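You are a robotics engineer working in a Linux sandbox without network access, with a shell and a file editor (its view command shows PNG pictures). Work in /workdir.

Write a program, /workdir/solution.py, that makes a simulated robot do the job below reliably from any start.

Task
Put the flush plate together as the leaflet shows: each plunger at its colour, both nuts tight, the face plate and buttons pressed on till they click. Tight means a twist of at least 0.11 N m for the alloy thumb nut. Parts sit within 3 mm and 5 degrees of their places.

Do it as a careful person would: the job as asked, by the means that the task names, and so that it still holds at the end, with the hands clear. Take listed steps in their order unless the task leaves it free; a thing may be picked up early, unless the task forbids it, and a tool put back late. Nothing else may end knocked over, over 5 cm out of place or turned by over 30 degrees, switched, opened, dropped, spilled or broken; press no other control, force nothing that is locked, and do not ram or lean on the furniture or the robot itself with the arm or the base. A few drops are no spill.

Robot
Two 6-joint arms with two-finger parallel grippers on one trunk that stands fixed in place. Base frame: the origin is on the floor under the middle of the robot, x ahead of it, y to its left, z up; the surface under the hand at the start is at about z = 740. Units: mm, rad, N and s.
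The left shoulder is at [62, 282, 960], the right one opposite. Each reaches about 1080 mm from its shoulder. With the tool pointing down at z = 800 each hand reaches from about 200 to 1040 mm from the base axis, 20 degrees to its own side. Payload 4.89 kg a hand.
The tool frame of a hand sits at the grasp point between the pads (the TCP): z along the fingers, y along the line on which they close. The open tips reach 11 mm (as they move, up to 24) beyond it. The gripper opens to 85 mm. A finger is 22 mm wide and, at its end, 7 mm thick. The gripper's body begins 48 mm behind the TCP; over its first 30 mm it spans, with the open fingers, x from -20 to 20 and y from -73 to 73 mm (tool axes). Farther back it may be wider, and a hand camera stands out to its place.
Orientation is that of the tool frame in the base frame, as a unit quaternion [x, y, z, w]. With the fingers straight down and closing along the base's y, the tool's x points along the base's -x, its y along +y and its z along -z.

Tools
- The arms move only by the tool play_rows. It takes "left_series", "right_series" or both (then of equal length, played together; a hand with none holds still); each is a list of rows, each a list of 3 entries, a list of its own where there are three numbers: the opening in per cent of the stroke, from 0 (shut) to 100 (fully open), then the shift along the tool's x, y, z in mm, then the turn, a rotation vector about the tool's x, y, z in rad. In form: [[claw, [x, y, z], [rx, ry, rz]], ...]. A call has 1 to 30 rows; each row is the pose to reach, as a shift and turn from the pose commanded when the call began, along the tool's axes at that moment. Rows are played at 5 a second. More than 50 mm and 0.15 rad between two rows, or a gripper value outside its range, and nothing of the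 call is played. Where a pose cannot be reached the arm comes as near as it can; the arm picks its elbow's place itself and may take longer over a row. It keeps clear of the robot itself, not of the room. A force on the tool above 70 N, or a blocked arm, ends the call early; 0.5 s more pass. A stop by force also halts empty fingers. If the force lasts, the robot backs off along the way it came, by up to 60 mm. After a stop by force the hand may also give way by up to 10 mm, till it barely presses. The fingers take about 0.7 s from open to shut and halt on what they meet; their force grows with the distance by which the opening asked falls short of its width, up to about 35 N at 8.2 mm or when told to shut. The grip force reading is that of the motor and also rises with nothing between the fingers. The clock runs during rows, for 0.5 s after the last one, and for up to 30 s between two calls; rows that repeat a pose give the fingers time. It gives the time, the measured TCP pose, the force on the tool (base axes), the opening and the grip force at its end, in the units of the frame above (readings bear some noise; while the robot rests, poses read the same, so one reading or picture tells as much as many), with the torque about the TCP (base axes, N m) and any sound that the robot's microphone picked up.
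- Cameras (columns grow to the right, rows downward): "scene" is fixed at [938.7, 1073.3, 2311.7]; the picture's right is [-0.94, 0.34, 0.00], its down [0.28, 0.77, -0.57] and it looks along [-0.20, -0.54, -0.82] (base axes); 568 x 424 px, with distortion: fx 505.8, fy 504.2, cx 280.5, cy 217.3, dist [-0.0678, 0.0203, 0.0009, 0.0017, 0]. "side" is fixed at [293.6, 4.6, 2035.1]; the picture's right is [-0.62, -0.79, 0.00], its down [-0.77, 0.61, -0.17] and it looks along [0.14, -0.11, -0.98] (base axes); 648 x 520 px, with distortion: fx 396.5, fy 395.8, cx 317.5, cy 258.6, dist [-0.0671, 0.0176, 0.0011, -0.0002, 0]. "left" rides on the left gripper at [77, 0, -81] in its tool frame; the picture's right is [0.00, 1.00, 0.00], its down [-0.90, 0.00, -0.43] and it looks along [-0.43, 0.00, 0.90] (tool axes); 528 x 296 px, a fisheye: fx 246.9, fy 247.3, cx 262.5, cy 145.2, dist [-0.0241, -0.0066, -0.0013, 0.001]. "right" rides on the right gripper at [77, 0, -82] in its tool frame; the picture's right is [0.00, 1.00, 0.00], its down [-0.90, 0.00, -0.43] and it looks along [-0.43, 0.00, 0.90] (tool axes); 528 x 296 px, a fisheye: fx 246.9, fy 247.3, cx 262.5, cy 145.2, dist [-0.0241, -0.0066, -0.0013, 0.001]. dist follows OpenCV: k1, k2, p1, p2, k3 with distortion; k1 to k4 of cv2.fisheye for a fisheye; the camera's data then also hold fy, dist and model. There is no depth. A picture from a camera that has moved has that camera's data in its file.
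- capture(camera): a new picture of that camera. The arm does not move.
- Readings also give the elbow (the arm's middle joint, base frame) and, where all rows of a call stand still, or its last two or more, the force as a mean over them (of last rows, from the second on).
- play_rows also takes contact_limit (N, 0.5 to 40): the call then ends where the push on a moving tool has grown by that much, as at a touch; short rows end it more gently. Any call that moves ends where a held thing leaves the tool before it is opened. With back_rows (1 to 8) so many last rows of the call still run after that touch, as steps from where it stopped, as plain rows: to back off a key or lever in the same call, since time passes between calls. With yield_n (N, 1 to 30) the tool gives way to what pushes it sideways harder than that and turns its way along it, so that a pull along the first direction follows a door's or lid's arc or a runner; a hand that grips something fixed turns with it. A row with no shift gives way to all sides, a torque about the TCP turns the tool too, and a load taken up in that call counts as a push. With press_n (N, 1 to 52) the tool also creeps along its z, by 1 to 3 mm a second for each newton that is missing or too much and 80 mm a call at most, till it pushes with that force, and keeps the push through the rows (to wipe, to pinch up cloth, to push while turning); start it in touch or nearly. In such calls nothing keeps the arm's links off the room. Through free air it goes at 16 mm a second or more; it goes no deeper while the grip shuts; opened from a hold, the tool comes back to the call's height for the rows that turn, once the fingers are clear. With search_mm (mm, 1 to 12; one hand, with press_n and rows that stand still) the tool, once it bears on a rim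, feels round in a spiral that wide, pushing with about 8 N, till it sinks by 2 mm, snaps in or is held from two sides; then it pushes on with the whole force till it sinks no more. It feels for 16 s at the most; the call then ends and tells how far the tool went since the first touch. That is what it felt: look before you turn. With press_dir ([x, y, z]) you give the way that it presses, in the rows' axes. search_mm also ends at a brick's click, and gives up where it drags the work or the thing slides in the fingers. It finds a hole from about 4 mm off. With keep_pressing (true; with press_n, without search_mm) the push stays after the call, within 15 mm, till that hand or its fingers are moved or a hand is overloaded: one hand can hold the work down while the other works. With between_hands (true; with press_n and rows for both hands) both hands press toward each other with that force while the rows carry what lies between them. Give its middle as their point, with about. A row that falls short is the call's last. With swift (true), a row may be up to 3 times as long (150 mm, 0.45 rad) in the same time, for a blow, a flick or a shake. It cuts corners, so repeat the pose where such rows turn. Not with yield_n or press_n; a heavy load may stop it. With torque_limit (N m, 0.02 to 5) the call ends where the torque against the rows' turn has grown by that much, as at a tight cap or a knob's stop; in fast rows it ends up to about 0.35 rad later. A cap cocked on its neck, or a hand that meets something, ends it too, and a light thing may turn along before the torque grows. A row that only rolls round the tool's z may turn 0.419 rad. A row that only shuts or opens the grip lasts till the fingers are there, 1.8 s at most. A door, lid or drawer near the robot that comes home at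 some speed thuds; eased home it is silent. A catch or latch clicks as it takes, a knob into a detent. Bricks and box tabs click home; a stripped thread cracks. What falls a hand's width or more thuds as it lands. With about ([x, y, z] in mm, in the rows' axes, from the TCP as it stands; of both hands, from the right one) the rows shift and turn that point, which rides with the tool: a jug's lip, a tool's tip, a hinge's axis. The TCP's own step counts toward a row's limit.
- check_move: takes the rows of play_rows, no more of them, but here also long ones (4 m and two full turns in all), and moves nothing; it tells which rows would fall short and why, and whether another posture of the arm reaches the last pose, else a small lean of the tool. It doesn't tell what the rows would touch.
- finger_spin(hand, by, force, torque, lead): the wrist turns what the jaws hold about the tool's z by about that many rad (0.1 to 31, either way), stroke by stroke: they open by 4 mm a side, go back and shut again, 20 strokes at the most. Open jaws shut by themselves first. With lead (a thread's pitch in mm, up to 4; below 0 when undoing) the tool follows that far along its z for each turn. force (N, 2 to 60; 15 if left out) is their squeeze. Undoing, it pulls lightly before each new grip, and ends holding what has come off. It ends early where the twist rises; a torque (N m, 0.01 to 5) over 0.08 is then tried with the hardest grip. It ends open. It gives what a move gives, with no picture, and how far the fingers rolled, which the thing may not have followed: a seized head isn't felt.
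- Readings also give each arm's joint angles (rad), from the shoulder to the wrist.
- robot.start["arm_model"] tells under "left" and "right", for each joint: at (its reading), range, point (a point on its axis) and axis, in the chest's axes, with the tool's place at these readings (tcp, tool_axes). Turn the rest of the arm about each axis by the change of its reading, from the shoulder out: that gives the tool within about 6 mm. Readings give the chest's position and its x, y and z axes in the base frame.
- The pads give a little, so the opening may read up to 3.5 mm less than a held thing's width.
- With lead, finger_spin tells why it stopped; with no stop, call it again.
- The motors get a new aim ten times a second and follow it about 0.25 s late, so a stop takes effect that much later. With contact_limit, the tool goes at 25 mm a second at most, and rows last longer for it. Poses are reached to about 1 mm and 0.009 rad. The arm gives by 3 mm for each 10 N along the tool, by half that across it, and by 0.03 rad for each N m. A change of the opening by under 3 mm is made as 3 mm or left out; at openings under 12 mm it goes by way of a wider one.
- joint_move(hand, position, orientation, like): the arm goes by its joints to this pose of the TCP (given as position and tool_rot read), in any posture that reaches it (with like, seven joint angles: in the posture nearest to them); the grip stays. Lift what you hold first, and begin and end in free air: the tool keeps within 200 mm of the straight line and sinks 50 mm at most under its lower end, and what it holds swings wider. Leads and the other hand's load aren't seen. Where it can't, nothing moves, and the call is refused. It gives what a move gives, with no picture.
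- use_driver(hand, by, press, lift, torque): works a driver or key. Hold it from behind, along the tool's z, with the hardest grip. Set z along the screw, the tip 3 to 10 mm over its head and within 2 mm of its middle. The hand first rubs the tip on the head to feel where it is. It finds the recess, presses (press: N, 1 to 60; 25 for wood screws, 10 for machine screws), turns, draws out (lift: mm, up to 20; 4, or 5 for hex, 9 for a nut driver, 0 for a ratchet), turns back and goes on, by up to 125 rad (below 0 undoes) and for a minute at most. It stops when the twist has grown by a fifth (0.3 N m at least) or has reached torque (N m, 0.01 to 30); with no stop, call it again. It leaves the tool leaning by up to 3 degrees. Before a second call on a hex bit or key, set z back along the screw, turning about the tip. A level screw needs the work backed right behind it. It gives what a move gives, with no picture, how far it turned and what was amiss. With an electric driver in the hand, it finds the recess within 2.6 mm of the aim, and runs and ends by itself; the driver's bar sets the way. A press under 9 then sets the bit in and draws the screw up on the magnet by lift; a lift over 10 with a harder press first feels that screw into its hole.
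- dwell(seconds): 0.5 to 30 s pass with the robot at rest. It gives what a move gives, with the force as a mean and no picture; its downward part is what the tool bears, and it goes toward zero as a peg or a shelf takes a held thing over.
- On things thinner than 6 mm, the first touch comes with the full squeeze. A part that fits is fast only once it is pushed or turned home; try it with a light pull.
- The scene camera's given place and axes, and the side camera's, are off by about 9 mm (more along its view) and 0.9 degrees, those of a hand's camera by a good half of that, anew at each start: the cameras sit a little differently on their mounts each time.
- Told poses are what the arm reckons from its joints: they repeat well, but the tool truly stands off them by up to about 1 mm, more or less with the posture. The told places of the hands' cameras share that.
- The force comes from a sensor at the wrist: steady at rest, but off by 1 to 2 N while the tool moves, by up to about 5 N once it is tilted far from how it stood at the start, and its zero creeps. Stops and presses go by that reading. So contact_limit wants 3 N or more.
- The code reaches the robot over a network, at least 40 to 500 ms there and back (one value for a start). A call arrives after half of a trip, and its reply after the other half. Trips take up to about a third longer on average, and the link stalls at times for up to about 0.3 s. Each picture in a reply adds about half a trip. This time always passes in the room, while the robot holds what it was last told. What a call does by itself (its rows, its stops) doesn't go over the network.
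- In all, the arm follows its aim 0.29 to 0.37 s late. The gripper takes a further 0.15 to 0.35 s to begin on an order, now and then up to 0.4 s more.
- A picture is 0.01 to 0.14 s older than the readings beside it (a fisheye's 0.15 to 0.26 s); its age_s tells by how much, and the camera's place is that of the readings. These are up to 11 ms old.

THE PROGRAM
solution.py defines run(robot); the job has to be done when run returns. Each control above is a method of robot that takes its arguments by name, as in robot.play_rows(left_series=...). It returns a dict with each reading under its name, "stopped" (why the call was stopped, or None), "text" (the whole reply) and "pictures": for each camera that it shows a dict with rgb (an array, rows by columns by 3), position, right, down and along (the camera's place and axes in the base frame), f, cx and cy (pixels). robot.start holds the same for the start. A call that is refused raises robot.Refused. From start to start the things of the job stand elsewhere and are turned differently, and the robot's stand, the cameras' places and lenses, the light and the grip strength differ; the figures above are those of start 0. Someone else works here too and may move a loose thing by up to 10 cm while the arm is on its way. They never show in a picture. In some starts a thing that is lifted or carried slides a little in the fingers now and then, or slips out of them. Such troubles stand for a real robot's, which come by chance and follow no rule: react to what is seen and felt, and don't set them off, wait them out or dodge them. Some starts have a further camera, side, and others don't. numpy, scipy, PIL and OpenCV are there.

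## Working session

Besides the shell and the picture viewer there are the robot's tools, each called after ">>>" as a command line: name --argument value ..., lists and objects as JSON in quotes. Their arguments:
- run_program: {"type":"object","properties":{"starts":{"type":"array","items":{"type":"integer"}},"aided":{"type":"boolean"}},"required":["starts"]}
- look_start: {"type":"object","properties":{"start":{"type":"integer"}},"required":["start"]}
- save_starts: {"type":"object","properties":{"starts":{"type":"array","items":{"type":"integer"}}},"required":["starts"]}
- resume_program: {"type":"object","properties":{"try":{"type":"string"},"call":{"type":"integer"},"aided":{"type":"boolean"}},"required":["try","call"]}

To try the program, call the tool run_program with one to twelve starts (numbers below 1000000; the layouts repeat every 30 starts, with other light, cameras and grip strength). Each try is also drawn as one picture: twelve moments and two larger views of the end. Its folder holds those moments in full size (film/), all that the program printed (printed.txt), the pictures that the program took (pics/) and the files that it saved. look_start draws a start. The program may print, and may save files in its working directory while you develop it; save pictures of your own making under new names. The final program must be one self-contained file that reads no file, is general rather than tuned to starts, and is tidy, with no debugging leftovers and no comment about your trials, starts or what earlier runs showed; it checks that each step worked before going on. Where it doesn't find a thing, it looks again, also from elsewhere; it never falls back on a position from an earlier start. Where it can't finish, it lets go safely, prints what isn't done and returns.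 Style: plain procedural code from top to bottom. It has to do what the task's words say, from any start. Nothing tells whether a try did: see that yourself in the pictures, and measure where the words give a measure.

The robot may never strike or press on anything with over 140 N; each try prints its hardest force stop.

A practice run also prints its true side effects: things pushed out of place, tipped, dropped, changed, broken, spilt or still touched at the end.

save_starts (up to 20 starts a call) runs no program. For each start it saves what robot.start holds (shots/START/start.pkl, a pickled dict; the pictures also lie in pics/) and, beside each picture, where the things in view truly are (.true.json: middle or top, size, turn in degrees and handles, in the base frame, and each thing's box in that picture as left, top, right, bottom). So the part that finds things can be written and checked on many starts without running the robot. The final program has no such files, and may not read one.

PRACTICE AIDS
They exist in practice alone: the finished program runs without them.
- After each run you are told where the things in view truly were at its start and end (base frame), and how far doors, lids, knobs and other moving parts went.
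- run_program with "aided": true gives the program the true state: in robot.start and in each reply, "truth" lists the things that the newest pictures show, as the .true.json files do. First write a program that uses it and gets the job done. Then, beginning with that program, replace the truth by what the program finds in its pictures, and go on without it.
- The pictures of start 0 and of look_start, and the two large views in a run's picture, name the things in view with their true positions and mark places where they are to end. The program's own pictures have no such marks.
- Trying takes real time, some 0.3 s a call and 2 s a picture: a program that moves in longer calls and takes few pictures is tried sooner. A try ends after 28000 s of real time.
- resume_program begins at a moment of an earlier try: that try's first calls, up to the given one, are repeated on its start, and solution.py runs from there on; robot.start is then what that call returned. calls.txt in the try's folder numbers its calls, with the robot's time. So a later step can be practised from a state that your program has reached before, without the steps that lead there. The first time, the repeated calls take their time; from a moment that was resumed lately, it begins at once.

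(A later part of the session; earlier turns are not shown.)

>>> run_program --starts '[153,154,155,157,160,162,168,170,171,174,175,176]' --aided true

```text
start 153: the program ran to its end; ended at 2739 s after 1163 calls; force stops 1, the hardest at 70 N; side effects: none; picture: runs/015_start153/film.png
truly, at the start (base frame, mm): mounting frame middle [656.0, -39.0, 767.0], turned 15.0 degrees; retaining bar middle [806.0, 285.0, 753.0], turned 6.0 degrees; return spring middle [535.0, 244.0, 753.0], turned 21.0 degrees; blue plunger middle [729.0, 451.0, 763.0], turned -48.0 degrees; return spring middle [609.0, 308.0, 762.0], turned -113.0 degrees; green plunger middle [657.0, 238.0, 772.0], turned -98.0 degrees; face plate middle [728.0, -364.0, 755.0], turned -97.0 degrees; alloy thumb nut middle [596.0, 449.0, 749.0], turned 178.0 degrees; large flush button middle [558.0, -224.0, 759.0], turned 74.0 degrees; alloy thumb nut middle [570.0, 161.0, 750.0], turned -32.0 degrees; small flush button middle [510.0, -453.0, 758.0], turned 133.0 degrees; flush plate fittings board middle [678.0, -358.0, 744.0], turned -97.0 degrees; flush plate parts board middle [718.0, 303.0, 755.0], turned -90.0 degrees; flush plate leaflet middle [966.0, -71.0, 873.0], turned -93.0 degrees
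truly, at the end (base frame, mm): mounting frame middle [533.0, 12.0, 767.0], turned 116.0 degrees; retaining bar middle [533.0, 12.0, 779.0], turned 117.0 degrees; return spring middle [553.0, -28.0, 757.0], turned 166.0 degrees; blue plunger middle [553.0, -28.0, 773.0], turned 169.0 degrees; return spring middle [513.0, 53.0, 757.0], turned 3.0 degrees; green plunger middle [513.0, 53.0, 773.0], turned 8.0 degrees; face plate middle [728.0, -364.0, 755.0], turned -97.0 degrees; alloy thumb nut middle [496.0, -52.0, 749.0], turned 63.0 degrees; large flush button middle [558.0, -224.0, 759.0], turned 74.0 degrees; alloy thumb nut middle [574.0, -70.0, 788.0], turned -59.0 degrees; small flush button middle [510.0, -453.0, 758.0], turned 133.0 degrees; flush plate fittings board middle [678.0, -358.0, 744.0], turned -97.0 degrees; flush plate parts board middle [718.0, 303.0, 755.0], turned -90.0 degrees
Not done: nut, plate, large button, small button
clock 2739.3 calls 1163 pictures 372 mounted 6 ['DROP', 'lost spring', 'insert', 'survey', 'travel', 'lost spring', 'insert', 'survey', 'DROP', 'lost blue plunger', 'insert', 'survey', 'set_down blue plunger', 'set_down blue plunger', 'DROP', 'lost green plunger', 'insert', 'SEATED', 'survey', 'lost bar', 'insert', 'SEATED', 'survey', 'set_down nut', 'DROP', 'lost nut', 'insert', 'set_down nut', 'travel', 'set_down nut', 'fix_frame', 'insert', 'set_down nut', 'survey', 'fix_frame', 'no plan', 'survey', 'no plan', 'survey', 'no plan', 'survey', 'no plan', 'survey', 'no plan', 'survey', 'no plan', 'survey', 'no plan', 'survey', 'no plan', 'survey', 'no plan', 'survey', 'no plan', 'survey', 'no plan', 'survey', 'no plan', 'survey', 'no plan', 'survey', 'no plan', 'survey', 'no plan', 'survey', 'no plan', 'survey', 'no plan',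 'survey', 'no plan', 'survey', 'no plan', 'survey', 'no plan', 'survey', 'no plan', 'survey', 'no plan']

start 154: the program ran to its end; ended at 1318 s after 435 calls; force stops 0; side effects: none; picture: runs/015_start154/film.png
truly, at the start (base frame, mm): mounting frame middle [712.0, -1.0, 767.0], turned 76.0 degrees; retaining bar middle [797.0, 372.0, 753.0], turned 110.0 degrees; return spring middle [491.0, 408.0, 753.0], turned 96.0 degrees; blue plunger middle [618.0, 340.0, 772.0], turned -13.0 degrees; return spring middle [435.0, 154.0, 753.0], turned -125.0 degrees; green plunger middle [660.0, 266.0, 772.0], turned 178.0 degrees; face plate middle [758.0, -342.0, 755.0], turned -177.0 degrees; alloy thumb nut middle [562.0, 361.0, 754.0], turned 116.0 degrees; large flush button middle [529.0, -291.0, 759.0], turned 161.0 degrees; alloy thumb nut middle [579.0, 158.0, 750.0], turned 20.0 degrees; small flush button middle [523.0, -448.0, 759.0], turned 53.0 degrees; flush plate fittings board middle [668.0, -318.0, 744.0], turned -91.0 degrees; flush plate parts board middle [668.0, 303.0, 755.0], turned -90.0 degrees; flush plate leaflet middle [936.0, -11.0, 873.0], turned -90.0 degrees
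truly, at the end (base frame, mm): mounting frame middle [712.0, 0.0, 767.0], turned 76.0 degrees; retaining bar middle [712.0, 0.0, 779.0], turned 76.0 degrees; return spring middle [723.0, 44.0, 757.0], turned 56.0 degrees; blue plunger middle [701.0, -43.0, 773.0], turned -116.0 degrees; return spring middle [702.0, -43.0, 757.0], turned 147.0 degrees; green plunger middle [722.0, 44.0, 773.0], turned 65.0 degrees; face plate middle [712.0, 0.0, 793.0], turned 76.0 degrees; alloy thumb nut middle [733.0, 90.0, 788.0], turned 92.0 degrees; large flush button middle [701.0, -43.0, 798.0], turned -122.0 degrees; alloy thumb nut middle [690.0, -89.0, 788.0], turned 26.0 degrees; small flush button middle [722.0, 44.0, 798.0], turned -68.0 degrees; flush plate fittings board middle [668.0, -318.0, 744.0], turned -91.0 degrees; flush plate parts board middle [668.0, 303.0, 755.0], turned -90.0 degrees
clock 1317.7 calls 435 pictures 131 mounted 10 ['set_down spring', 'travel', 'lost spring', 'survey', 'DROP', 'lost green plunger', 'insert', 'SEATED', 'survey', 'travel', 'lost bar', 'insert', 'survey', 'DROP', 'lost nut', 'insert', 'survey', 'set_down nut', 'pick', 'set_down nut', 'set_down small button']

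start 155: the program ran to its end; ended at 1810 s after 699 calls; force stops 0; side effects: none; picture: runs/015_start155/film.png
truly, at the start (base frame, mm): mounting frame middle [687.0, 50.0, 767.0], turned -2.0 degrees; retaining bar middle [818.0, 389.0, 753.0], turned 1.0 degrees; return spring middle [633.0, 374.0, 762.0], turned 16.0 degrees; blue plunger middle [704.0, 527.0, 772.0], turned 171.0 degrees; return spring middle [419.0, 298.0, 753.0], turned -131.0 degrees; green plunger middle [721.0, 331.0, 772.0], turned -141.0 degrees; face plate middle [747.0, -258.0, 755.0], turned -84.0 degrees; alloy thumb nut middle [627.0, 548.0, 750.0], turned -157.0 degrees; large flush button middle [569.0, -172.0, 759.0], turned -46.0 degrees; alloy thumb nut middle [516.0, 273.0, 745.0], turned -179.0 degrees; small flush button middle [571.0, -300.0, 759.0], turned -126.0 degrees; flush plate fittings board middle [697.0, -263.0, 744.0], turned -84.0 degrees; flush plate parts board middle [718.0, 403.0, 755.0], turned -90.0 degrees
truly, at the end (base frame, mm): mounting frame middle [687.0, 50.0, 767.0], turned -2.0 degrees; retaining bar middle [659.0, -47.0, 744.0], turned -4.0 degrees; return spring middle [642.0, 52.0, 757.0], turned -1.0 degrees; blue plunger middle [642.0, 52.0, 773.0], turned 154.0 degrees; return spring middle [732.0, 49.0, 757.0], turned -134.0 degrees; green plunger middle [732.0, 49.0, 773.0], turned -161.0 degrees; face plate middle [747.0, -258.0, 755.0], turned -84.0 degrees; alloy thumb nut middle [627.0, 548.0, 750.0], turned -157.0 degrees; large flush button middle [569.0, -172.0, 759.0], turned -46.0 degrees; alloy thumb nut middle [516.0, 273.0, 745.0], turned -179.0 degrees; small flush button middle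 [571.0, -300.0, 759.0], turned -126.0 degrees; flush plate parts board middle [718.0, 403.0, 755.0], turned -90.0 degrees; flush plate fittings board middle [697.0, -263.0, 744.0], turned -84.0 degrees
Not done: bar, nut, nut, plate, large button, small button
clock 1809.5 calls 699 pictures 267 mounted 4 ['DROP', 'lost spring', 'insert', 'SEATED', 'survey', 'DROP', 'lost green plunger', 'insert', 'SEATED', 'survey', 'DROP', 'lost bar', 'insert', 'survey', 'no plan', 'survey', 'no plan', 'survey', 'no plan', 'survey', 'no plan', 'survey', 'no plan', 'survey', 'no plan', 'survey', 'no plan', 'survey', 'no plan', 'survey', 'no plan', 'survey', 'no plan', 'survey', 'no plan', 'survey', 'no plan', 'survey', 'no plan', 'survey', 'no plan', 'survey', 'no plan', 'survey', 'no plan', 'survey', 'no plan', 'survey', 'no plan', 'survey', 'no plan']

start 157: the program ran to its end; ended at 314 s after 146 calls; force stops 0; side effects: none; picture: runs/015_start157/film.png
truly, at the start (base frame, mm): mounting frame middle [700.0, 110.0, 767.0], turned 136.0 degrees; retaining bar middle [831.0, 409.0, 753.0], turned 2.0 degrees; return spring middle [595.0, 560.0, 762.0], turned 37.0 degrees; blue plunger middle [718.0, 602.0, 763.0], turned -96.0 degrees; return spring middle [572.0, 386.0, 762.0], turned 14.0 degrees; green plunger middle [680.0, 396.0, 772.0], turned 151.0 degrees; face plate middle [812.0, -238.0, 755.0], turned 171.0 degrees; alloy thumb nut middle [562.0, 495.0, 750.0], turned 62.0 degrees; large flush button middle [555.0, -123.0, 759.0], turned -126.0 degrees; alloy thumb nut middle [598.0, 331.0, 754.0], turned -32.0 degrees; small flush button middle [629.0, -310.0, 759.0], turned 122.0 degrees; flush plate parts board middle [718.0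, 453.0, 755.0], turned -90.0 degrees; flush plate fittings board middle [709.0, -212.0, 744.0], turned -84.0 degrees; flush plate leaflet middle [993.0, 140.0, 873.0], turned -90.0 degrees
truly, at the end (base frame, mm): mounting frame middle [700.0, 110.0, 767.0], turned 136.0 degrees; retaining bar middle [831.0, 411.0, 753.0], turned 2.0 degrees; return spring middle [732.0, 79.0, 757.0], turned -29.0 degrees; blue plunger middle [732.0, 79.0, 773.0], turned -171.0 degrees; return spring middle [668.0, 142.0, 757.0], turned -45.0 degrees; green plunger middle [667.0, 142.0, 773.0], turned 92.0 degrees; face plate middle [812.0, -238.0, 755.0], turned 171.0 degrees; alloy thumb nut middle [562.0, 495.0, 750.0], turned 62.0 degrees; large flush button middle [555.0, -123.0, 759.0], turned -126.0 degrees; alloy thumb nut middle [598.0, 331.0, 754.0], turned -32.0 degrees; small flush button middle [629.0, -310.0, 759.0], turned 122.0 degrees; flush plate parts board middle [718.0, 453.0, 755.0], turned -90.0 degrees
The robot refused a move: row 1 steps farther than a row can; nothing moved
Not done: bar, nut, nut, plate, large button, small button
clock 313.7 calls 145 pictures 51 mounted 4 ['DROP', 'lost spring', 'insert', 'SEATED', 'survey', 'lost bar', 'pick', 'travel']

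start 160: the program ran to its end; ended at 2001 s after 779 calls; force stops 0; side effects: none; picture: runs/015_start160/film.png
truly, at the start (base frame, mm): mounting frame middle [756.0, 43.0, 767.0], turned 113.0 degrees; retaining bar middle [903.0, 430.0, 753.0], turned 155.0 degrees; return spring middle [678.0, 381.0, 762.0], turned 82.0 degrees; blue plunger middle [760.0, 481.0, 772.0], turned 115.0 degrees; return spring middle [633.0, 426.0, 753.0], turned 83.0 degrees; green plunger middle [744.0, 298.0, 772.0], turned 170.0 degrees; face plate middle [869.0, -300.0, 755.0], turned -91.0 degrees; alloy thumb nut middle [699.0, 483.0, 754.0], turned -37.0 degrees; large flush button middle [721.0, -209.0, 759.0], turned -95.0 degrees; alloy thumb nut middle [664.0, 243.0, 754.0], turned -35.0 degrees; small flush button middle [701.0, -370.0, 759.0], turned 5.0 degrees; flush plate fittings board middle [819.0, -299.0, 744.0], turned -91.0 degrees; flush plate parts board middle [809.0, 348.0, 755.0], turned -92.0 degrees
truly, at the end (base frame, mm): mounting frame middle [756.0, 43.0, 767.0], turned 113.0 degrees; retaining bar middle [903.0, 430.0, 753.0], turned 155.0 degrees; return spring middle [773.0, 1.0, 757.0], turned -24.0 degrees; blue plunger middle [774.0, 1.0, 773.0], turned -43.0 degrees; return spring middle [738.0, 84.0, 757.0], turned -106.0 degrees; green plunger middle [767.0, 129.0, 759.0], turned -130.0 degrees; face plate middle [869.0, -300.0, 755.0], turned -91.0 degrees; alloy thumb nut middle [699.0, 483.0, 754.0], turned -37.0 degrees; large flush button middle [721.0, -209.0, 759.0], turned -95.0 degrees; alloy thumb nut middle [664.0, 243.0, 754.0], turned -35.0 degrees; small flush button middle [701.0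, -370.0, 759.0], turned 5.0 degrees
Not done: green plunger, bar, nut, nut, plate, large button, small button
clock 2001.0 calls 779 pictures 288 mounted 3 ['DROP', 'lost spring', 'insert', 'survey', 'set_down spring', 'DROP', 'lost blue plunger', 'insert', 'survey', 'set_down blue plunger', 'set_down blue plunger', 'set_down blue plunger', 'DROP', 'lost green plunger', 'insert', 'survey', 'no plan', 'survey', 'no plan', 'survey', 'no plan', 'survey', 'no plan', 'survey', 'no plan', 'survey', 'no plan', 'survey', 'no plan', 'survey', 'no plan', 'survey', 'no plan', 'survey', 'no plan', 'survey', 'no plan', 'survey', 'no plan', 'survey', 'no plan', 'survey', 'no plan', 'survey', 'no plan', 'survey', 'no plan', 'survey', 'no plan', 'survey', 'no plan', 'survey', 'no plan']

start 162: the program ran to its end; ended at 1919 s after 818 calls; force stops 0; side effects: none; picture: runs/015_start162/film.png
truly, at the start (base frame, mm): mounting frame middle [613.0, 116.0, 767.0], turned 156.0 degrees; retaining bar middle [727.0, 427.0, 753.0], turned -41.0 degrees; return spring middle [455.0, 306.0, 757.0], turned -127.0 degrees; blue plunger middle [578.0, 475.0, 772.0], turned 170.0 degrees; return spring middle [361.0, 466.0, 753.0], turned -131.0 degrees; green plunger middle [582.0, 388.0, 772.0], turned -77.0 degrees; face plate middle [722.0, -320.0, 755.0], turned 176.0 degrees; alloy thumb nut middle [483.0, 508.0, 754.0], turned 26.0 degrees; large flush button middle [525.0, -213.0, 759.0], turned 173.0 degrees; alloy thumb nut middle [537.0, 333.0, 754.0], turned 64.0 degrees; small flush button middle [478.0, -371.0, 756.0], turned 137.0 degrees; flush plate fittings board middle [603.0, -253.0, 744.0], turned -103.0 degrees; flush plate parts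 board middle [618.0, 403.0, 755.0], turned -90.0 degrees; flush plate leaflet middle [893.0, 90.0, 873.0], turned -90.0 degrees
truly, at the end (base frame, mm): mounting frame middle [613.0, 116.0, 767.0], turned 156.0 degrees; retaining bar middle [630.0, 150.0, 748.0], turned -23.0 degrees; return spring middle [654.0, 98.0, 757.0], turned -97.0 degrees; blue plunger middle [654.0, 98.0, 773.0], turned 99.0 degrees; return spring middle [572.0, 135.0, 757.0], turned -8.0 degrees; green plunger middle [571.0, 135.0, 773.0], turned -122.0 degrees; face plate middle [722.0, -320.0, 755.0], turned 176.0 degrees; alloy thumb nut middle [483.0, 508.0, 754.0], turned 26.0 degrees; large flush button middle [525.0, -213.0, 759.0], turned 173.0 degrees; alloy thumb nut middle [537.0, 333.0, 754.0], turned 64.0 degrees; small flush button middle [478.0, -371.0, 756.0], turned 137.0 degrees; flush plate parts board middle [618.0, 403.0, 755.0], turned -90.0 degrees; flush plate fittings board middle [603.0, -253.0, 744.0], turned -103.0 degrees
Not done: bar, nut, nut, plate, large button, small button
clock 1918.7 calls 818 pictures 302 mounted 4 ['set_down spring', 'set_down spring', 'DROP', 'lost spring', 'insert', 'survey', 'set_down spring', 'DROP', 'lost blue plunger', 'insert', 'survey', 'set_down blue plunger', 'DROP', 'lost green plunger', 'insert', 'SEATED', 'survey', 'DROP', 'lost bar', 'insert', 'survey', 'no plan', 'survey', 'no plan', 'survey', 'no plan', 'survey', 'no plan', 'survey', 'no plan', 'survey', 'no plan', 'survey', 'no plan', 'survey', 'no plan', 'survey', 'no plan', 'survey', 'no plan', 'survey', 'no plan', 'survey', 'no plan', 'survey', 'no plan', 'survey', 'no plan', 'survey', 'no plan', 'survey', 'no plan', 'survey', 'no plan', 'survey', 'no plan',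 'survey', 'no plan']

start 168: the program ran to its end; ended at 1282 s after 456 calls; force stops 2, the hardest at 70 N; side effects: none; picture: runs/015_start168/film.png
truly, at the start (base frame, mm): mounting frame middle [678.0, 129.0, 767.0], turned 67.0 degrees; retaining bar middle [783.0, 463.0, 753.0], turned -89.0 degrees; return spring middle [401.0, 335.0, 753.0], turned 129.0 degrees; blue plunger middle [668.0, 526.0, 772.0], turned 7.0 degrees; return spring middle [551.0, 368.0, 753.0], turned 96.0 degrees; green plunger middle [665.0, 376.0, 772.0], turned 38.0 degrees; face plate middle [780.0, -260.0, 755.0], turned 89.0 degrees; alloy thumb nut middle [594.0, 588.0, 754.0], turned -54.0 degrees; large flush button middle [572.0, -116.0, 759.0], turned 79.0 degrees; alloy thumb nut middle [571.0, 304.0, 745.0], turned 160.0 degrees; small flush button middle [626.0, -307.0, 758.0], turned -129.0 degrees; flush plate parts board middle [723.0, 462.0, 755.0], turned -89.0 degrees; flush plate fittings board middle [716.0, -173.0, 744.0], turned -94.0 degrees; flush plate leaflet middle [995.0, 131.0, 873.0], turned -92.0 degrees
truly, at the end (base frame, mm): mounting frame middle [549.0, 48.0, 767.0], turned 178.0 degrees; retaining bar middle [548.0, 48.0, 779.0], turned -2.0 degrees; return spring middle [504.0, 49.0, 757.0], turned -68.0 degrees; return spring middle [594.0, 46.0, 757.0], turned -44.0 degrees; green plunger middle [503.0, 50.0, 773.0], turned -158.0 degrees; face plate middle [549.0, 48.0, 793.0], turned 178.0 degrees; large flush button middle [594.0, 46.0, 798.0], turned -4.0 degrees; alloy thumb nut middle [640.0, 44.0, 788.0], turned -16.0 degrees; small flush button middle [503.0, 50.0, 798.0], turned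 -151.0 degrees; flush plate parts board middle [723.0, 462.0, 755.0], turned -89.0 degrees
clock 1282.1 calls 456 pictures 137 mounted 10 ['set_down spring', 'DROP', 'lost spring', 'insert', 'SEATED', 'survey', 'DROP', 'lost blue plunger', 'insert', 'SEATED', 'survey', 'DROP', 'lost nut', 'insert', 'set_down nut', 'travel', 'travel', 'pick', 'travel', 'pick', 'fix_frame', 'insert', 'set_down nut', 'survey', 'fix_frame', 'set_down large button', 'pick', 'survey']

start 170: the program ran to its end; ended at 1629 s after 755 calls; force stops 0; side effects: none; picture: runs/015_start170/film.png
truly, at the start (base frame, mm): mounting frame middle [706.0, 109.0, 767.0], turned -12.0 degrees; retaining bar middle [888.0, 434.0, 753.0], turned 121.0 degrees; return spring middle [488.0, 323.0, 753.0], turned -130.0 degrees; blue plunger middle [703.0, 536.0, 772.0], turned 90.0 degrees; return spring middle [593.0, 329.0, 753.0], turned -86.0 degrees; green plunger middle [699.0, 301.0, 772.0], turned -93.0 degrees; face plate middle [766.0, -258.0, 755.0], turned 8.0 degrees; alloy thumb nut middle [624.0, 499.0, 754.0], turned -126.0 degrees; large flush button middle [621.0, -137.0, 759.0], turned -19.0 degrees; alloy thumb nut middle [544.0, 281.0, 745.0], turned 180.0 degrees; small flush button middle [565.0, -312.0, 750.0], turned 33.0 degrees; flush plate fittings board middle [764.0, -193.0, 744.0], turned -83.0 degrees; flush plate parts board middle [768.0, 403.0, 755.0], turned -90.0 degrees
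truly, at the end (base frame, mm): mounting frame middle [706.0, 109.0, 767.0], turned -12.0 degrees; retaining bar middle [669.0, 70.0, 755.0], turned 163.0 degrees; return spring middle [662.0, 118.0, 757.0], turned -149.0 degrees; blue plunger middle [662.0, 118.0, 773.0], turned 1.0 degrees; return spring middle [751.0, 100.0, 757.0], turned 18.0 degrees; green plunger middle [750.0, 100.0, 773.0], turned -99.0 degrees; face plate middle [766.0, -258.0, 755.0], turned 8.0 degrees; alloy thumb nut middle [624.0, 499.0, 754.0], turned -126.0 degrees; large flush button middle [621.0, -137.0, 759.0], turned -19.0 degrees; alloy thumb nut middle [544.0, 281.0, 745.0], turned 180.0 degrees; small flush button middle [565.0, -312.0, 750.0], turned 33.0 degrees; flush plate parts board middle [768.0, 403.0, 755.0], turned -90.0 degrees
Not done: bar, nut, nut, plate, large button, small button
clock 1628.7 calls 755 pictures 284 mounted 4 ['DROP', 'lost spring', 'insert', 'SEATED', 'survey', 'set_down spring', 'DROP', 'lost blue plunger', 'insert', 'survey', 'DROP', 'lost green plunger', 'insert', 'SEATED', 'survey', 'DROP', 'lost bar', 'insert', 'survey', 'no plan', 'survey', 'no plan', 'survey', 'no plan', 'survey', 'no plan', 'survey', 'no plan', 'survey', 'no plan', 'survey', 'no plan', 'survey', 'no plan', 'survey', 'no plan', 'survey', 'no plan', 'survey', 'no plan', 'survey', 'no plan', 'survey', 'no plan', 'survey', 'no plan', 'survey', 'no plan', 'survey', 'no plan', 'survey', 'no plan', 'survey', 'no plan', 'survey', 'no plan']

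start 171: the program ran to its end; ended at 1214 s after 397 calls; force stops 0; side effects: none; picture: runs/015_start171/film.png
truly, at the start (base frame, mm): mounting frame middle [703.0, 91.0, 767.0], turned 95.0 degrees; retaining bar middle [905.0, 393.0, 753.0], turned 30.0 degrees; return spring middle [652.0, 552.0, 753.0], turned -34.0 degrees; blue plunger middle [770.0, 506.0, 772.0], turned 104.0 degrees; return spring middle [561.0, 327.0, 753.0], turned -79.0 degrees; green plunger middle [701.0, 255.0, 763.0], turned 40.0 degrees; face plate middle [743.0, -262.0, 755.0], turned -103.0 degrees; alloy thumb nut middle [583.0, 384.0, 745.0], turned -79.0 degrees; large flush button middle [628.0, -118.0, 759.0], turned 64.0 degrees; alloy thumb nut middle [650.0, 253.0, 750.0], turned 4.0 degrees; small flush button middle [596.0, -319.0, 759.0], turned -154.0 degrees; flush plate parts board middle [768.0, 403.0, 755.0], turned -90.0 degrees; flush plate fittings board middle [694.0, -251.0, 744.0], turned -103.0 degrees
truly, at the end (base frame, mm): mounting frame middle [702.0, 91.0, 767.0], turned 95.0 degrees; retaining bar middle [702.0, 91.0, 779.0], turned -85.0 degrees; return spring middle [698.0, 136.0, 757.0], turned 151.0 degrees; blue plunger middle [706.0, 47.0, 773.0], turned 3.0 degrees; return spring middle [706.0, 47.0, 757.0], turned -153.0 degrees; green plunger middle [699.0, 136.0, 773.0], turned -48.0 degrees; face plate middle [702.0, 91.0, 793.0], turned 95.0 degrees; alloy thumb nut middle [710.0, -1.0, 788.0], turned 160.0 degrees; large flush button middle [706.0, 47.0, 798.0], turned 146.0 degrees; alloy thumb nut middle [695.0, 183.0, 788.0], turned 80.0 degrees; small flush button middle [699.0, 136.0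, 798.0], turned -58.0 degrees; flush plate parts board middle [768.0, 403.0, 755.0], turned -90.0 degrees; flush plate fittings board middle [694.0, -251.0, 744.0], turned -103.0 degrees
clock 1214.2 calls 397 pictures 120 mounted 10 ['DROP', 'lost spring', 'insert', 'SEATED', 'survey', 'DROP', 'lost green plunger', 'insert', 'SEATED', 'survey', 'set_down nut', 'DROP', 'lost nut', 'insert', 'survey', 'set_down nut', 'DROP', 'lost plate', 'insert', 'SEATED', 'survey', 'DROP', 'lost large button', 'insert', 'SEATED', 'survey']

start 174: the program ran to its end; ended at 1895 s after 871 calls; force stops 0; side effects: none; picture: runs/015_start174/film.png
truly, at the start (base frame, mm): mounting frame middle [786.0, 43.0, 767.0], turned 51.0 degrees; retaining bar middle [964.0, 397.0, 753.0], turned -64.0 degrees; return spring middle [735.0, 392.0, 762.0], turned -145.0 degrees; blue plunger middle [777.0, 493.0, 772.0], turned 16.0 degrees; return spring middle [634.0, 366.0, 753.0], turned 71.0 degrees; green plunger middle [802.0, 358.0, 772.0], turned 134.0 degrees; face plate middle [848.0, -332.0, 755.0], turned -93.0 degrees; alloy thumb nut middle [670.0, 462.0, 750.0], turned -65.0 degrees; large flush button middle [667.0, -204.0, 757.0], turned -159.0 degrees; alloy thumb nut middle [632.0, 235.0, 745.0], turned 65.0 degrees; small flush button middle [697.0, -341.0, 759.0], turned 9.0 degrees; flush plate fittings board middle [818.0, -301.0, 744.0], turned -94.0 degrees; flush plate parts board middle [829.0, 382.0, 755.0], turned -90.0 degrees
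truly, at the end (base frame, mm): mounting frame middle [884.0, 1.0, 767.0], turned 117.0 degrees; retaining bar middle [884.0, 1.0, 779.0], turned 117.0 degrees; return spring middle [904.0, -39.0, 757.0], turned -43.0 degrees; blue plunger middle [904.0, -39.0, 773.0], turned 128.0 degrees; return spring middle [863.0, 40.0, 757.0], turned 175.0 degrees; green plunger middle [864.0, 41.0, 773.0], turned 122.0 degrees; face plate middle [579.0, -480.0, 746.0], turned -68.0 degrees; alloy thumb nut middle [843.0, 83.0, 788.0], turned 148.0 degrees; large flush button middle [667.0, -204.0, 757.0], turned -159.0 degrees; alloy thumb nut middle [925.0, -81.0, 788.0], turned 165.0 degrees; small flush button middle [697.0, -341.0, 759.0], turned 9.0 degrees
Not done: plate, large button, small button
clock 1895.3 calls 871 pictures 270 mounted 7 ['DROP', 'lost green plunger', 'insert', 'survey', 'set_down green plunger', 'set_down green plunger', 'set_down nut', 'DROP', 'lost nut', 'insert', 'survey', 'fix_frame', 'survey', 'survey', 'set_down nut', 'fix_frame', 'insert', 'set_down nut', 'survey', 'fix_frame', 'insert', 'set_down nut', 'survey', 'set_down plate', 'set_down plate', 'set_down plate', 'set_down plate', 'set_down plate', 'set_down plate', 'set_down plate', 'set_down plate', 'set_down plate', 'set_down plate', 'set_down plate', 'set_down plate', 'set_down plate', 'set_down plate', 'set_down plate', 'set_down plate', 'set_down plate', 'set_down plate', 'set_down plate', 'set_down plate']

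start 175: the program ran to its end; ended at 2625 s after 1147 calls; force stops 0; side effects: none; picture: runs/015_start175/film.png
truly, at the start (base frame, mm): mounting frame middle [740.0, -49.0, 767.0], turned 172.0 degrees; retaining bar middle [752.0, 308.0, 753.0], turned 8.0 degrees; return spring middle [475.0, 198.0, 753.0], turned -110.0 degrees; blue plunger middle [659.0, 427.0, 772.0], turned 58.0 degrees; return spring middle [615.0, 350.0, 762.0], turned -96.0 degrees; green plunger middle [675.0, 232.0, 772.0], turned 77.0 degrees; face plate middle [753.0, -342.0, 755.0], turned 89.0 degrees; alloy thumb nut middle [535.0, 393.0, 745.0], turned -132.0 degrees; large flush button middle [565.0, -250.0, 757.0], turned -11.0 degrees; alloy thumb nut middle [619.0, 162.0, 751.0], turned 17.0 degrees; small flush button middle [462.0, -404.0, 750.0], turned 24.0 degrees; flush plate fittings board middle [710.0, -359.0, 744.0], turned -98.0 degrees; flush plate parts board middle [718.0, 303.0, 755.0], turned -90.0 degrees; flush plate leaflet middle [993.0, -10.0, 873.0], turned -90.0 degrees
truly, at the end (base frame, mm): mounting frame middle [746.0, -52.0, 767.0], turned 173.0 degrees; retaining bar middle [746.0, -52.0, 779.0], turned -7.0 degrees; return spring middle [790.0, -57.0, 757.0], turned -115.0 degrees; blue plunger middle [791.0, -57.0, 773.0], turned -18.0 degrees; return spring middle [701.0, -46.0, 757.0], turned -104.0 degrees; green plunger middle [702.0, -47.0, 773.0], turned -102.0 degrees; face plate middle [753.0, -342.0, 755.0], turned 89.0 degrees; alloy thumb nut middle [837.0, -63.0, 788.0], turned -166.0 degrees; large flush button middle [565.0, -250.0, 757.0], turned -11.0 degrees; alloy thumb nut middle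 [654.0, -7.0, 749.0], turned -144.0 degrees; small flush button middle [462.0, -404.0, 750.0], turned 24.0 degrees; flush plate fittings board middle [710.0, -359.0, 744.0], turned -98.0 degrees; flush plate parts board middle [718.0, 303.0, 755.0], turned -90.0 degrees
Not done: nut, plate, large button, small button
clock 2625.3 calls 1147 pictures 376 mounted 6 ['DROP', 'lost spring', 'insert', 'survey', 'DROP', 'lost blue plunger', 'insert', 'survey', 'set_down blue plunger', 'set_down blue plunger', 'set_down blue plunger', 'insert', 'set_down green plunger', 'DROP', 'lost green plunger', 'insert', 'survey', 'set_down green plunger', 'set_down green plunger', 'travel', 'lost bar', 'insert', 'survey', 'DROP', 'lost bar', 'insert', 'survey', 'set_down nut', 'DROP', 'lost nut', 'insert', 'survey', 'no plan', 'survey', 'no plan', 'survey', 'no plan', 'survey', 'no plan', 'survey', 'no plan', 'survey', 'no plan', 'survey', 'no plan', 'survey', 'no plan', 'survey', 'no plan', 'survey', 'survey', 'no plan', 'survey', 'no plan', 'survey', 'no plan', 'survey', 'no plan', 'survey', 'no plan', 'survey', 'no plan', 'survey', 'no plan', 'survey', 'survey', 'no plan', 'survey', 'no plan']

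start 176: the program ran to its end; ended at 1793 s after 797 calls; force stops 0; side effects: none; picture: runs/015_start176/film.png
truly, at the start (base frame, mm): mounting frame middle [708.0, 127.0, 767.0], turned 79.0 degrees; retaining bar middle [887.0, 503.0, 753.0], turned 2.0 degrees; return spring middle [533.0, 400.0, 753.0], turned -81.0 degrees; blue plunger middle [755.0, 552.0, 772.0], turned 86.0 degrees; return spring middle [645.0, 292.0, 753.0], turned 175.0 degrees; green plunger middle [709.0, 395.0, 772.0], turned -70.0 degrees; face plate middle [861.0, -295.0, 754.0], turned 154.0 degrees; alloy thumb nut middle [624.0, 526.0, 754.0], turned -1.0 degrees; large flush button middle [646.0, -159.0, 759.0], turned 79.0 degrees; alloy thumb nut middle [568.0, 346.0, 745.0], turned 10.0 degrees; small flush button middle [671.0, -326.0, 758.0], turned 120.0 degrees; flush plate parts board middle [768.0, 453.0, 755.0], turned -90.0 degrees; flush plate fittings board middle [762.0, -198.0, 744.0], turned -98.0 degrees
truly, at the end (base frame, mm): mounting frame middle [708.0, 127.0, 767.0], turned 79.0 degrees; retaining bar middle [669.0, 133.0, 748.0], turned -101.0 degrees; return spring middle [699.0, 82.0, 757.0], turned 162.0 degrees; blue plunger middle [698.0, 83.0, 773.0], turned -127.0 degrees; return spring middle [717.0, 171.0, 757.0], turned -26.0 degrees; green plunger middle [717.0, 171.0, 773.0], turned -1.0 degrees; face plate middle [862.0, -295.0, 754.0], turned 154.0 degrees; alloy thumb nut middle [624.0, 526.0, 754.0], turned -1.0 degrees; large flush button middle [646.0, -159.0, 759.0], turned 79.0 degrees; alloy thumb nut middle [568.0, 346.0, 745.0], turned 10.0 degrees; small flush button middle [671.0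, -326.0, 758.0], turned 120.0 degrees; flush plate parts board middle [768.0, 453.0, 755.0], turned -90.0 degrees
Not done: bar, nut, nut, plate, large button, small button
clock 1793.3 calls 797 pictures 299 mounted 4 ['survey', 'set_down spring', 'DROP', 'lost blue plunger', 'insert', 'survey', 'set_down blue plunger', 'set_down blue plunger', 'set_down blue plunger', 'DROP', 'lost green plunger', 'insert', 'SEATED', 'survey', 'travel', 'lost bar', 'insert', 'survey', 'no plan', 'survey', 'no plan', 'survey', 'no plan', 'survey', 'no plan', 'survey', 'no plan', 'survey', 'no plan', 'survey', 'no plan', 'survey', 'no plan', 'survey', 'no plan', 'survey', 'no plan', 'survey', 'no plan', 'survey', 'no plan', 'survey', 'no plan', 'survey', 'no plan', 'survey', 'no plan', 'survey', 'no plan', 'survey', 'no plan', 'survey', 'no plan', 'survey', 'no plan']
```

```bash
cd /workdir && ls && wc -l src/* && cat src/a_base.py
```

```text
build.py
collect.py
devhooks.py
devlib.py
dv.py
ed.py
ev.sh
explore1.py
explore2.py
explore3.py
explore4.py
explore5.py
explore6.py
explore7.py
explore8.py
geo.py
inject.py
lg.sh
lv.py
pics
runs
shots
solution.py
src
st.py
start0
t1.py
t10.py
t11.py
t12.py
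t13.py
t14.py
t15.py
t16.py
t17.py
t18.py
t19.py
t2.py
t3.py
t4.py
t5.py
t6.py
t7.py
t8.py
t9.py
truth.py
v
vw.py
  245 src/a_base.py
  294 src/b_vision.py
  286 src/c_survey.py
  161 src/d_plan.py
  261 src/e_moves.py
  267 src/f_job.py
 1514 total
from itertools import product

import cv2
import numpy as np
from scipy import ndimage
from scipy.spatial.transform import Rotation

UP = np.array([0.0, 0.0, 1.0])
DOWN = np.diag([-1.0, 1.0, -1.0])
SIDE = {"left": 1, "right": -1}
STROKE = 85.0
CARRY = 125.0
state = {}


# ---------------------------------------------------------------- geometry

def turn(vector):
    return Rotation.from_rotvec(vector).as_matrix()


def turn_vector(matrix):
    return Rotation.from_matrix(matrix).as_rotvec()


def yawed(angle):
    return turn([0, 0, angle])


def length(vector):
    return float(np.linalg.norm(vector))


def unit(vector):
    return np.asarray(vector, float) / (length(vector) + 1e-12)


def wrapped(angle):
    return (angle + np.pi) % (2 * np.pi) - np.pi


def angle_between(a, b):
    return float(np.arctan2(length(np.cross(a, b)), np.dot(a, b)))


def swing(a, b):
    """The least turn that brings direction a to direction b."""
    axis = np.cross(a, b)
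    return turn(unit(axis if length(axis) > 1e-9 else [1, 0, 0]) * angle_between(a, b))


def compose(a, b):
    """A pose is a pair: position and rotation matrix."""
    return a[0] + a[1] @ b[0], a[1] @ b[1]


def inverse(a):
    return -a[1].T @ a[0], a[1].T


def placed(pose, points):
    return np.asarray(points, float) @ pose[1].T + pose[0]


def raised(pose, height):
    return pose[0] + height * UP, pose[1]


def at_height(pose, z):
    return raised(pose, z - pose[0][2])


# ---------------------------------------------------------------- arms

def note(reply):
    state["reading"] = reply
    state["clicked"] |= any(line.startswith("heard") and ("snap" in line or "click" in line)
                            for line in reply["text"].splitlines())
    return reply


def measured(hand):
    reading = state["reading"]
    return (np.array(reading[hand + "_position"], float),
            Rotation.from_quat(reading[hand + "_tool_rot"]).as_matrix())


def width(hand):
    return state["reading"][hand + "_width"]


def tip_depth(opening):
    """How far the finger tips reach beyond the TCP at this opening."""
    return float(np.interp(opening, [0, 17, 34, 46, 59, 72, 85], [23.8, 24.2, 23.0, 21.3, 18.9, 15.4, 10.7]))


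def posture(hand, pose):
    """The arm's bearing, its stretch, the roll of its last joint and its wrist centres."""
    position, rotation = pose
    shoulder = state["shoulder"][hand]
    wrist = position - 242 * rotation[:, 2]
    out = wrist - shoulder
    bearing = np.arctan2(out[1], out[0]) + SIDE[hand] * np.arcsin(133.3 / max(134.0, length(out[:2])))
    across = np.array([-np.sin(bearing), np.cos(bearing), 0])
    link = unit(np.cross(rotation[:, 2], across))
    middle = wrist - 100 * link
    inner = middle + SIDE[hand] * 133.3 * across
    roll = np.arctan2(np.cross(link, rotation[:, 0]) @ rotation[:, 2], -link @ rotation[:, 0])
    return {"bearing": bearing, "stretch": length(inner - shoulder), "roll": roll,
            "wrists": np.array([wrist, middle, inner]), "sideways": abs(rotation[:, 2] @ across)}


def reachable(hand, pose, spare=6.0):
    arm = posture(hand, pose)
    return 190 < arm["stretch"] < 816 - spare and abs(arm["roll"]) < 2.98 and arm["sideways"] < 0.9


def upright_tool(hand, position, roll=0.0):
    """The fingers straight down, rolled by so much from the middle of the last joint's range."""
    position = np.array(position, float)
    return position, yawed(posture(hand, (position, DOWN))["bearing"] + roll) @ DOWN


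def lean_and_yaw(hand, pose):
    """A tool's lean and its yaw, the latter counted the way that the last joint can turn."""
    lean = swing(-UP, pose[1][:, 2])
    level = lean.T @ pose[1] @ DOWN
    arm = posture(hand, pose)
    near = arm["bearing"] + arm["roll"]
    return turn_vector(lean), near + wrapped(np.arctan2(level[1, 0], level[0, 0]) - near)


def poses_between(hand, a, b, step):
    lean_a, yaw_a = lean_and_yaw(hand, a)
    lean_b, yaw_b = lean_and_yaw(hand, b)
    shift, lean, yaw = length(b[0] - a[0]), length(lean_b - lean_a), abs(yaw_b - yaw_a)
    only_roll = shift < 1e-6 and lean < 1e-6
    count = max(1, int(np.ceil(yaw / 0.41 if only_roll else max(shift / step, (lean + yaw) / 0.145))))
    return [(a[0] + s * (b[0] - a[0]),
             turn(lean_a + s * (lean_b - lean_a)) @ yawed(yaw_a + s * (yaw_b - yaw_a)) @ DOWN)
            for s in np.arange(1, count + 1) / count]


def play(hand, poses, **options):
    """Plays poses as rows, in as many calls as they need."""
    while True:
        rows = []
        for pose in poses[:30]:
            shift, rotation = compose(inverse(measured(hand)), pose)
            if rows and length(turn_vector(rotation)) > 2.7:
                break
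            rows.append([100 * state["opening"][hand] / STROKE, shift.tolist(), turn_vector(rotation).tolist()])
        reply = note(state["robot"].play_rows(**{hand + "_series": rows}, **options))
        if reply["stopped"] or len(rows) == len(poses) or not is_at(hand, poses[len(rows) - 1], 3.0):
            return reply
        poses = poses[len(rows):]
        poses = poses_between(hand, measured(hand), poses[0], 48.0) + poses[1:]


def is_at(hand, pose, leeway=1.0):
    shift, rotation = compose(inverse(measured(hand)), pose)
    return length(shift) < 5 * leeway and length(turn_vector(rotation)) < 0.04 * leeway


def move(hand, *goals, step=48.0, rest=0, **options):
    poses, last = [], measured(hand)
    for goal in goals:
        poses += poses_between(hand, last, goal, step)
        last = goal
    return play(hand, poses + [last] * rest, **options)


def grip(hand, opening):
    opening = float(np.clip(opening, 0, STROKE))
    if opening != state["opening"][hand]:
        state["opening"][hand] = opening
        play(hand, [measured(hand)])


def within_reach(hand, pose):
    """The pose, drawn toward the shoulder as far as needed."""
    toward = unit((state["shoulder"][hand] - pose[0]) * [1, 1, 0])
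    for shift in range(0, 400, 2):
        if posture(hand, (pose[0] + shift * toward, pose[1]))["stretch"] < 810:
            break
    return pose[0] + shift * toward, pose[1]


def travel(hand, goal, height=CARRY, by_way_of=None):
    """Goes up to a height above the table, across and down to the goal, and tells whether it got there."""
    here = measured(hand)
    top, over = (within_reach(hand, at_height(pose, max(pose[0][2], state["table"] + height)))
                 for pose in (here, goal))
    goals = [top] if top[0][2] > here[0][2] + 2 else []
    if by_way_of is not None:
        goals.append((np.array([*by_way_of, top[0][2]]), top[1]))
    last = goals[-1] if goals else here
    lean, yaw = lean_and_yaw(hand, last)
    missing = lean_and_yaw(hand, over)[1] - yaw
    extra = np.sign(missing) * max(0.0, abs(missing) - 0.145 * length(over[0] - last[0]) / 48)
    if abs(extra) > 0.3 and by_way_of is None:
        goals.append((last[0], turn(lean) @ yawed(yaw + extra) @ DOWN))
    if over[0][2] > goal[0][2] + 2:
        goals.append(over)
    return not move(hand, *goals, goal, rest=1)["stopped"] and is_at(hand, goal, 2.0)


def park(hand):
    goal = upright_tool(hand, state["shoulder"][hand] + [400, SIDE[hand] * 90, 30])
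    if not is_at(hand, goal, 4.0):
        travel(hand, goal, 150)


def begin(robot):
    start = robot.start
    state.clear()
    state.update(robot=robot, reading=start, table=740.0, opening={}, shoulder={}, mount={}, held=None,
                 things=[], mounted=[], lost=set(), frame=None, leaflet=None, surveys=0, stale=False, clicked=False)
    for hand in SIDE:
        base = np.array(start["arm_model"][hand]["point"][0])
        state["shoulder"][hand] = np.array(start["chest position"]) + base @ np.array(start["chest axes"])
        state["opening"][hand] = STROKE
        picture = start["pictures"][hand]
        state["mount"][hand] = (camera_axes(picture).T @ (picture["position"] - measured(hand)[0]), np.eye(3))


# ---------------------------------------------------------------- cameras

def camera_axes(picture):
    return turn(turn_vector(np.array([picture["right"], picture["down"], picture["along"]]).T))


def look(hand):
    picture = state["robot"].capture(camera=hand)["pictures"][hand]
    return prepared({"hand": hand, "image": picture["rgb"].astype(np.float32), "told": camera_axes(picture),
                     "tool": measured(hand), "opening": width(hand), "dist": np.array(picture["dist"]),
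                     "focal": np.array([picture["f"], picture["fy"]]),
                     "middle": np.array([picture["cx"], picture["cy"]])})


def aiming(hand, target, distance, roll=0.0, lean=0.0):
    """A tool pose with the target in the middle of the picture; a lean over 0 looks more from the side."""
    rotation = upright_tool(hand, target, roll)[1] @ turn([0, -lean, 0])
    eye = np.array(target, float) - distance * rotation @ [-0.43, 0, 0.90]
    return within_reach(hand, (eye - rotation @ [77, 0, -81], rotation))
```

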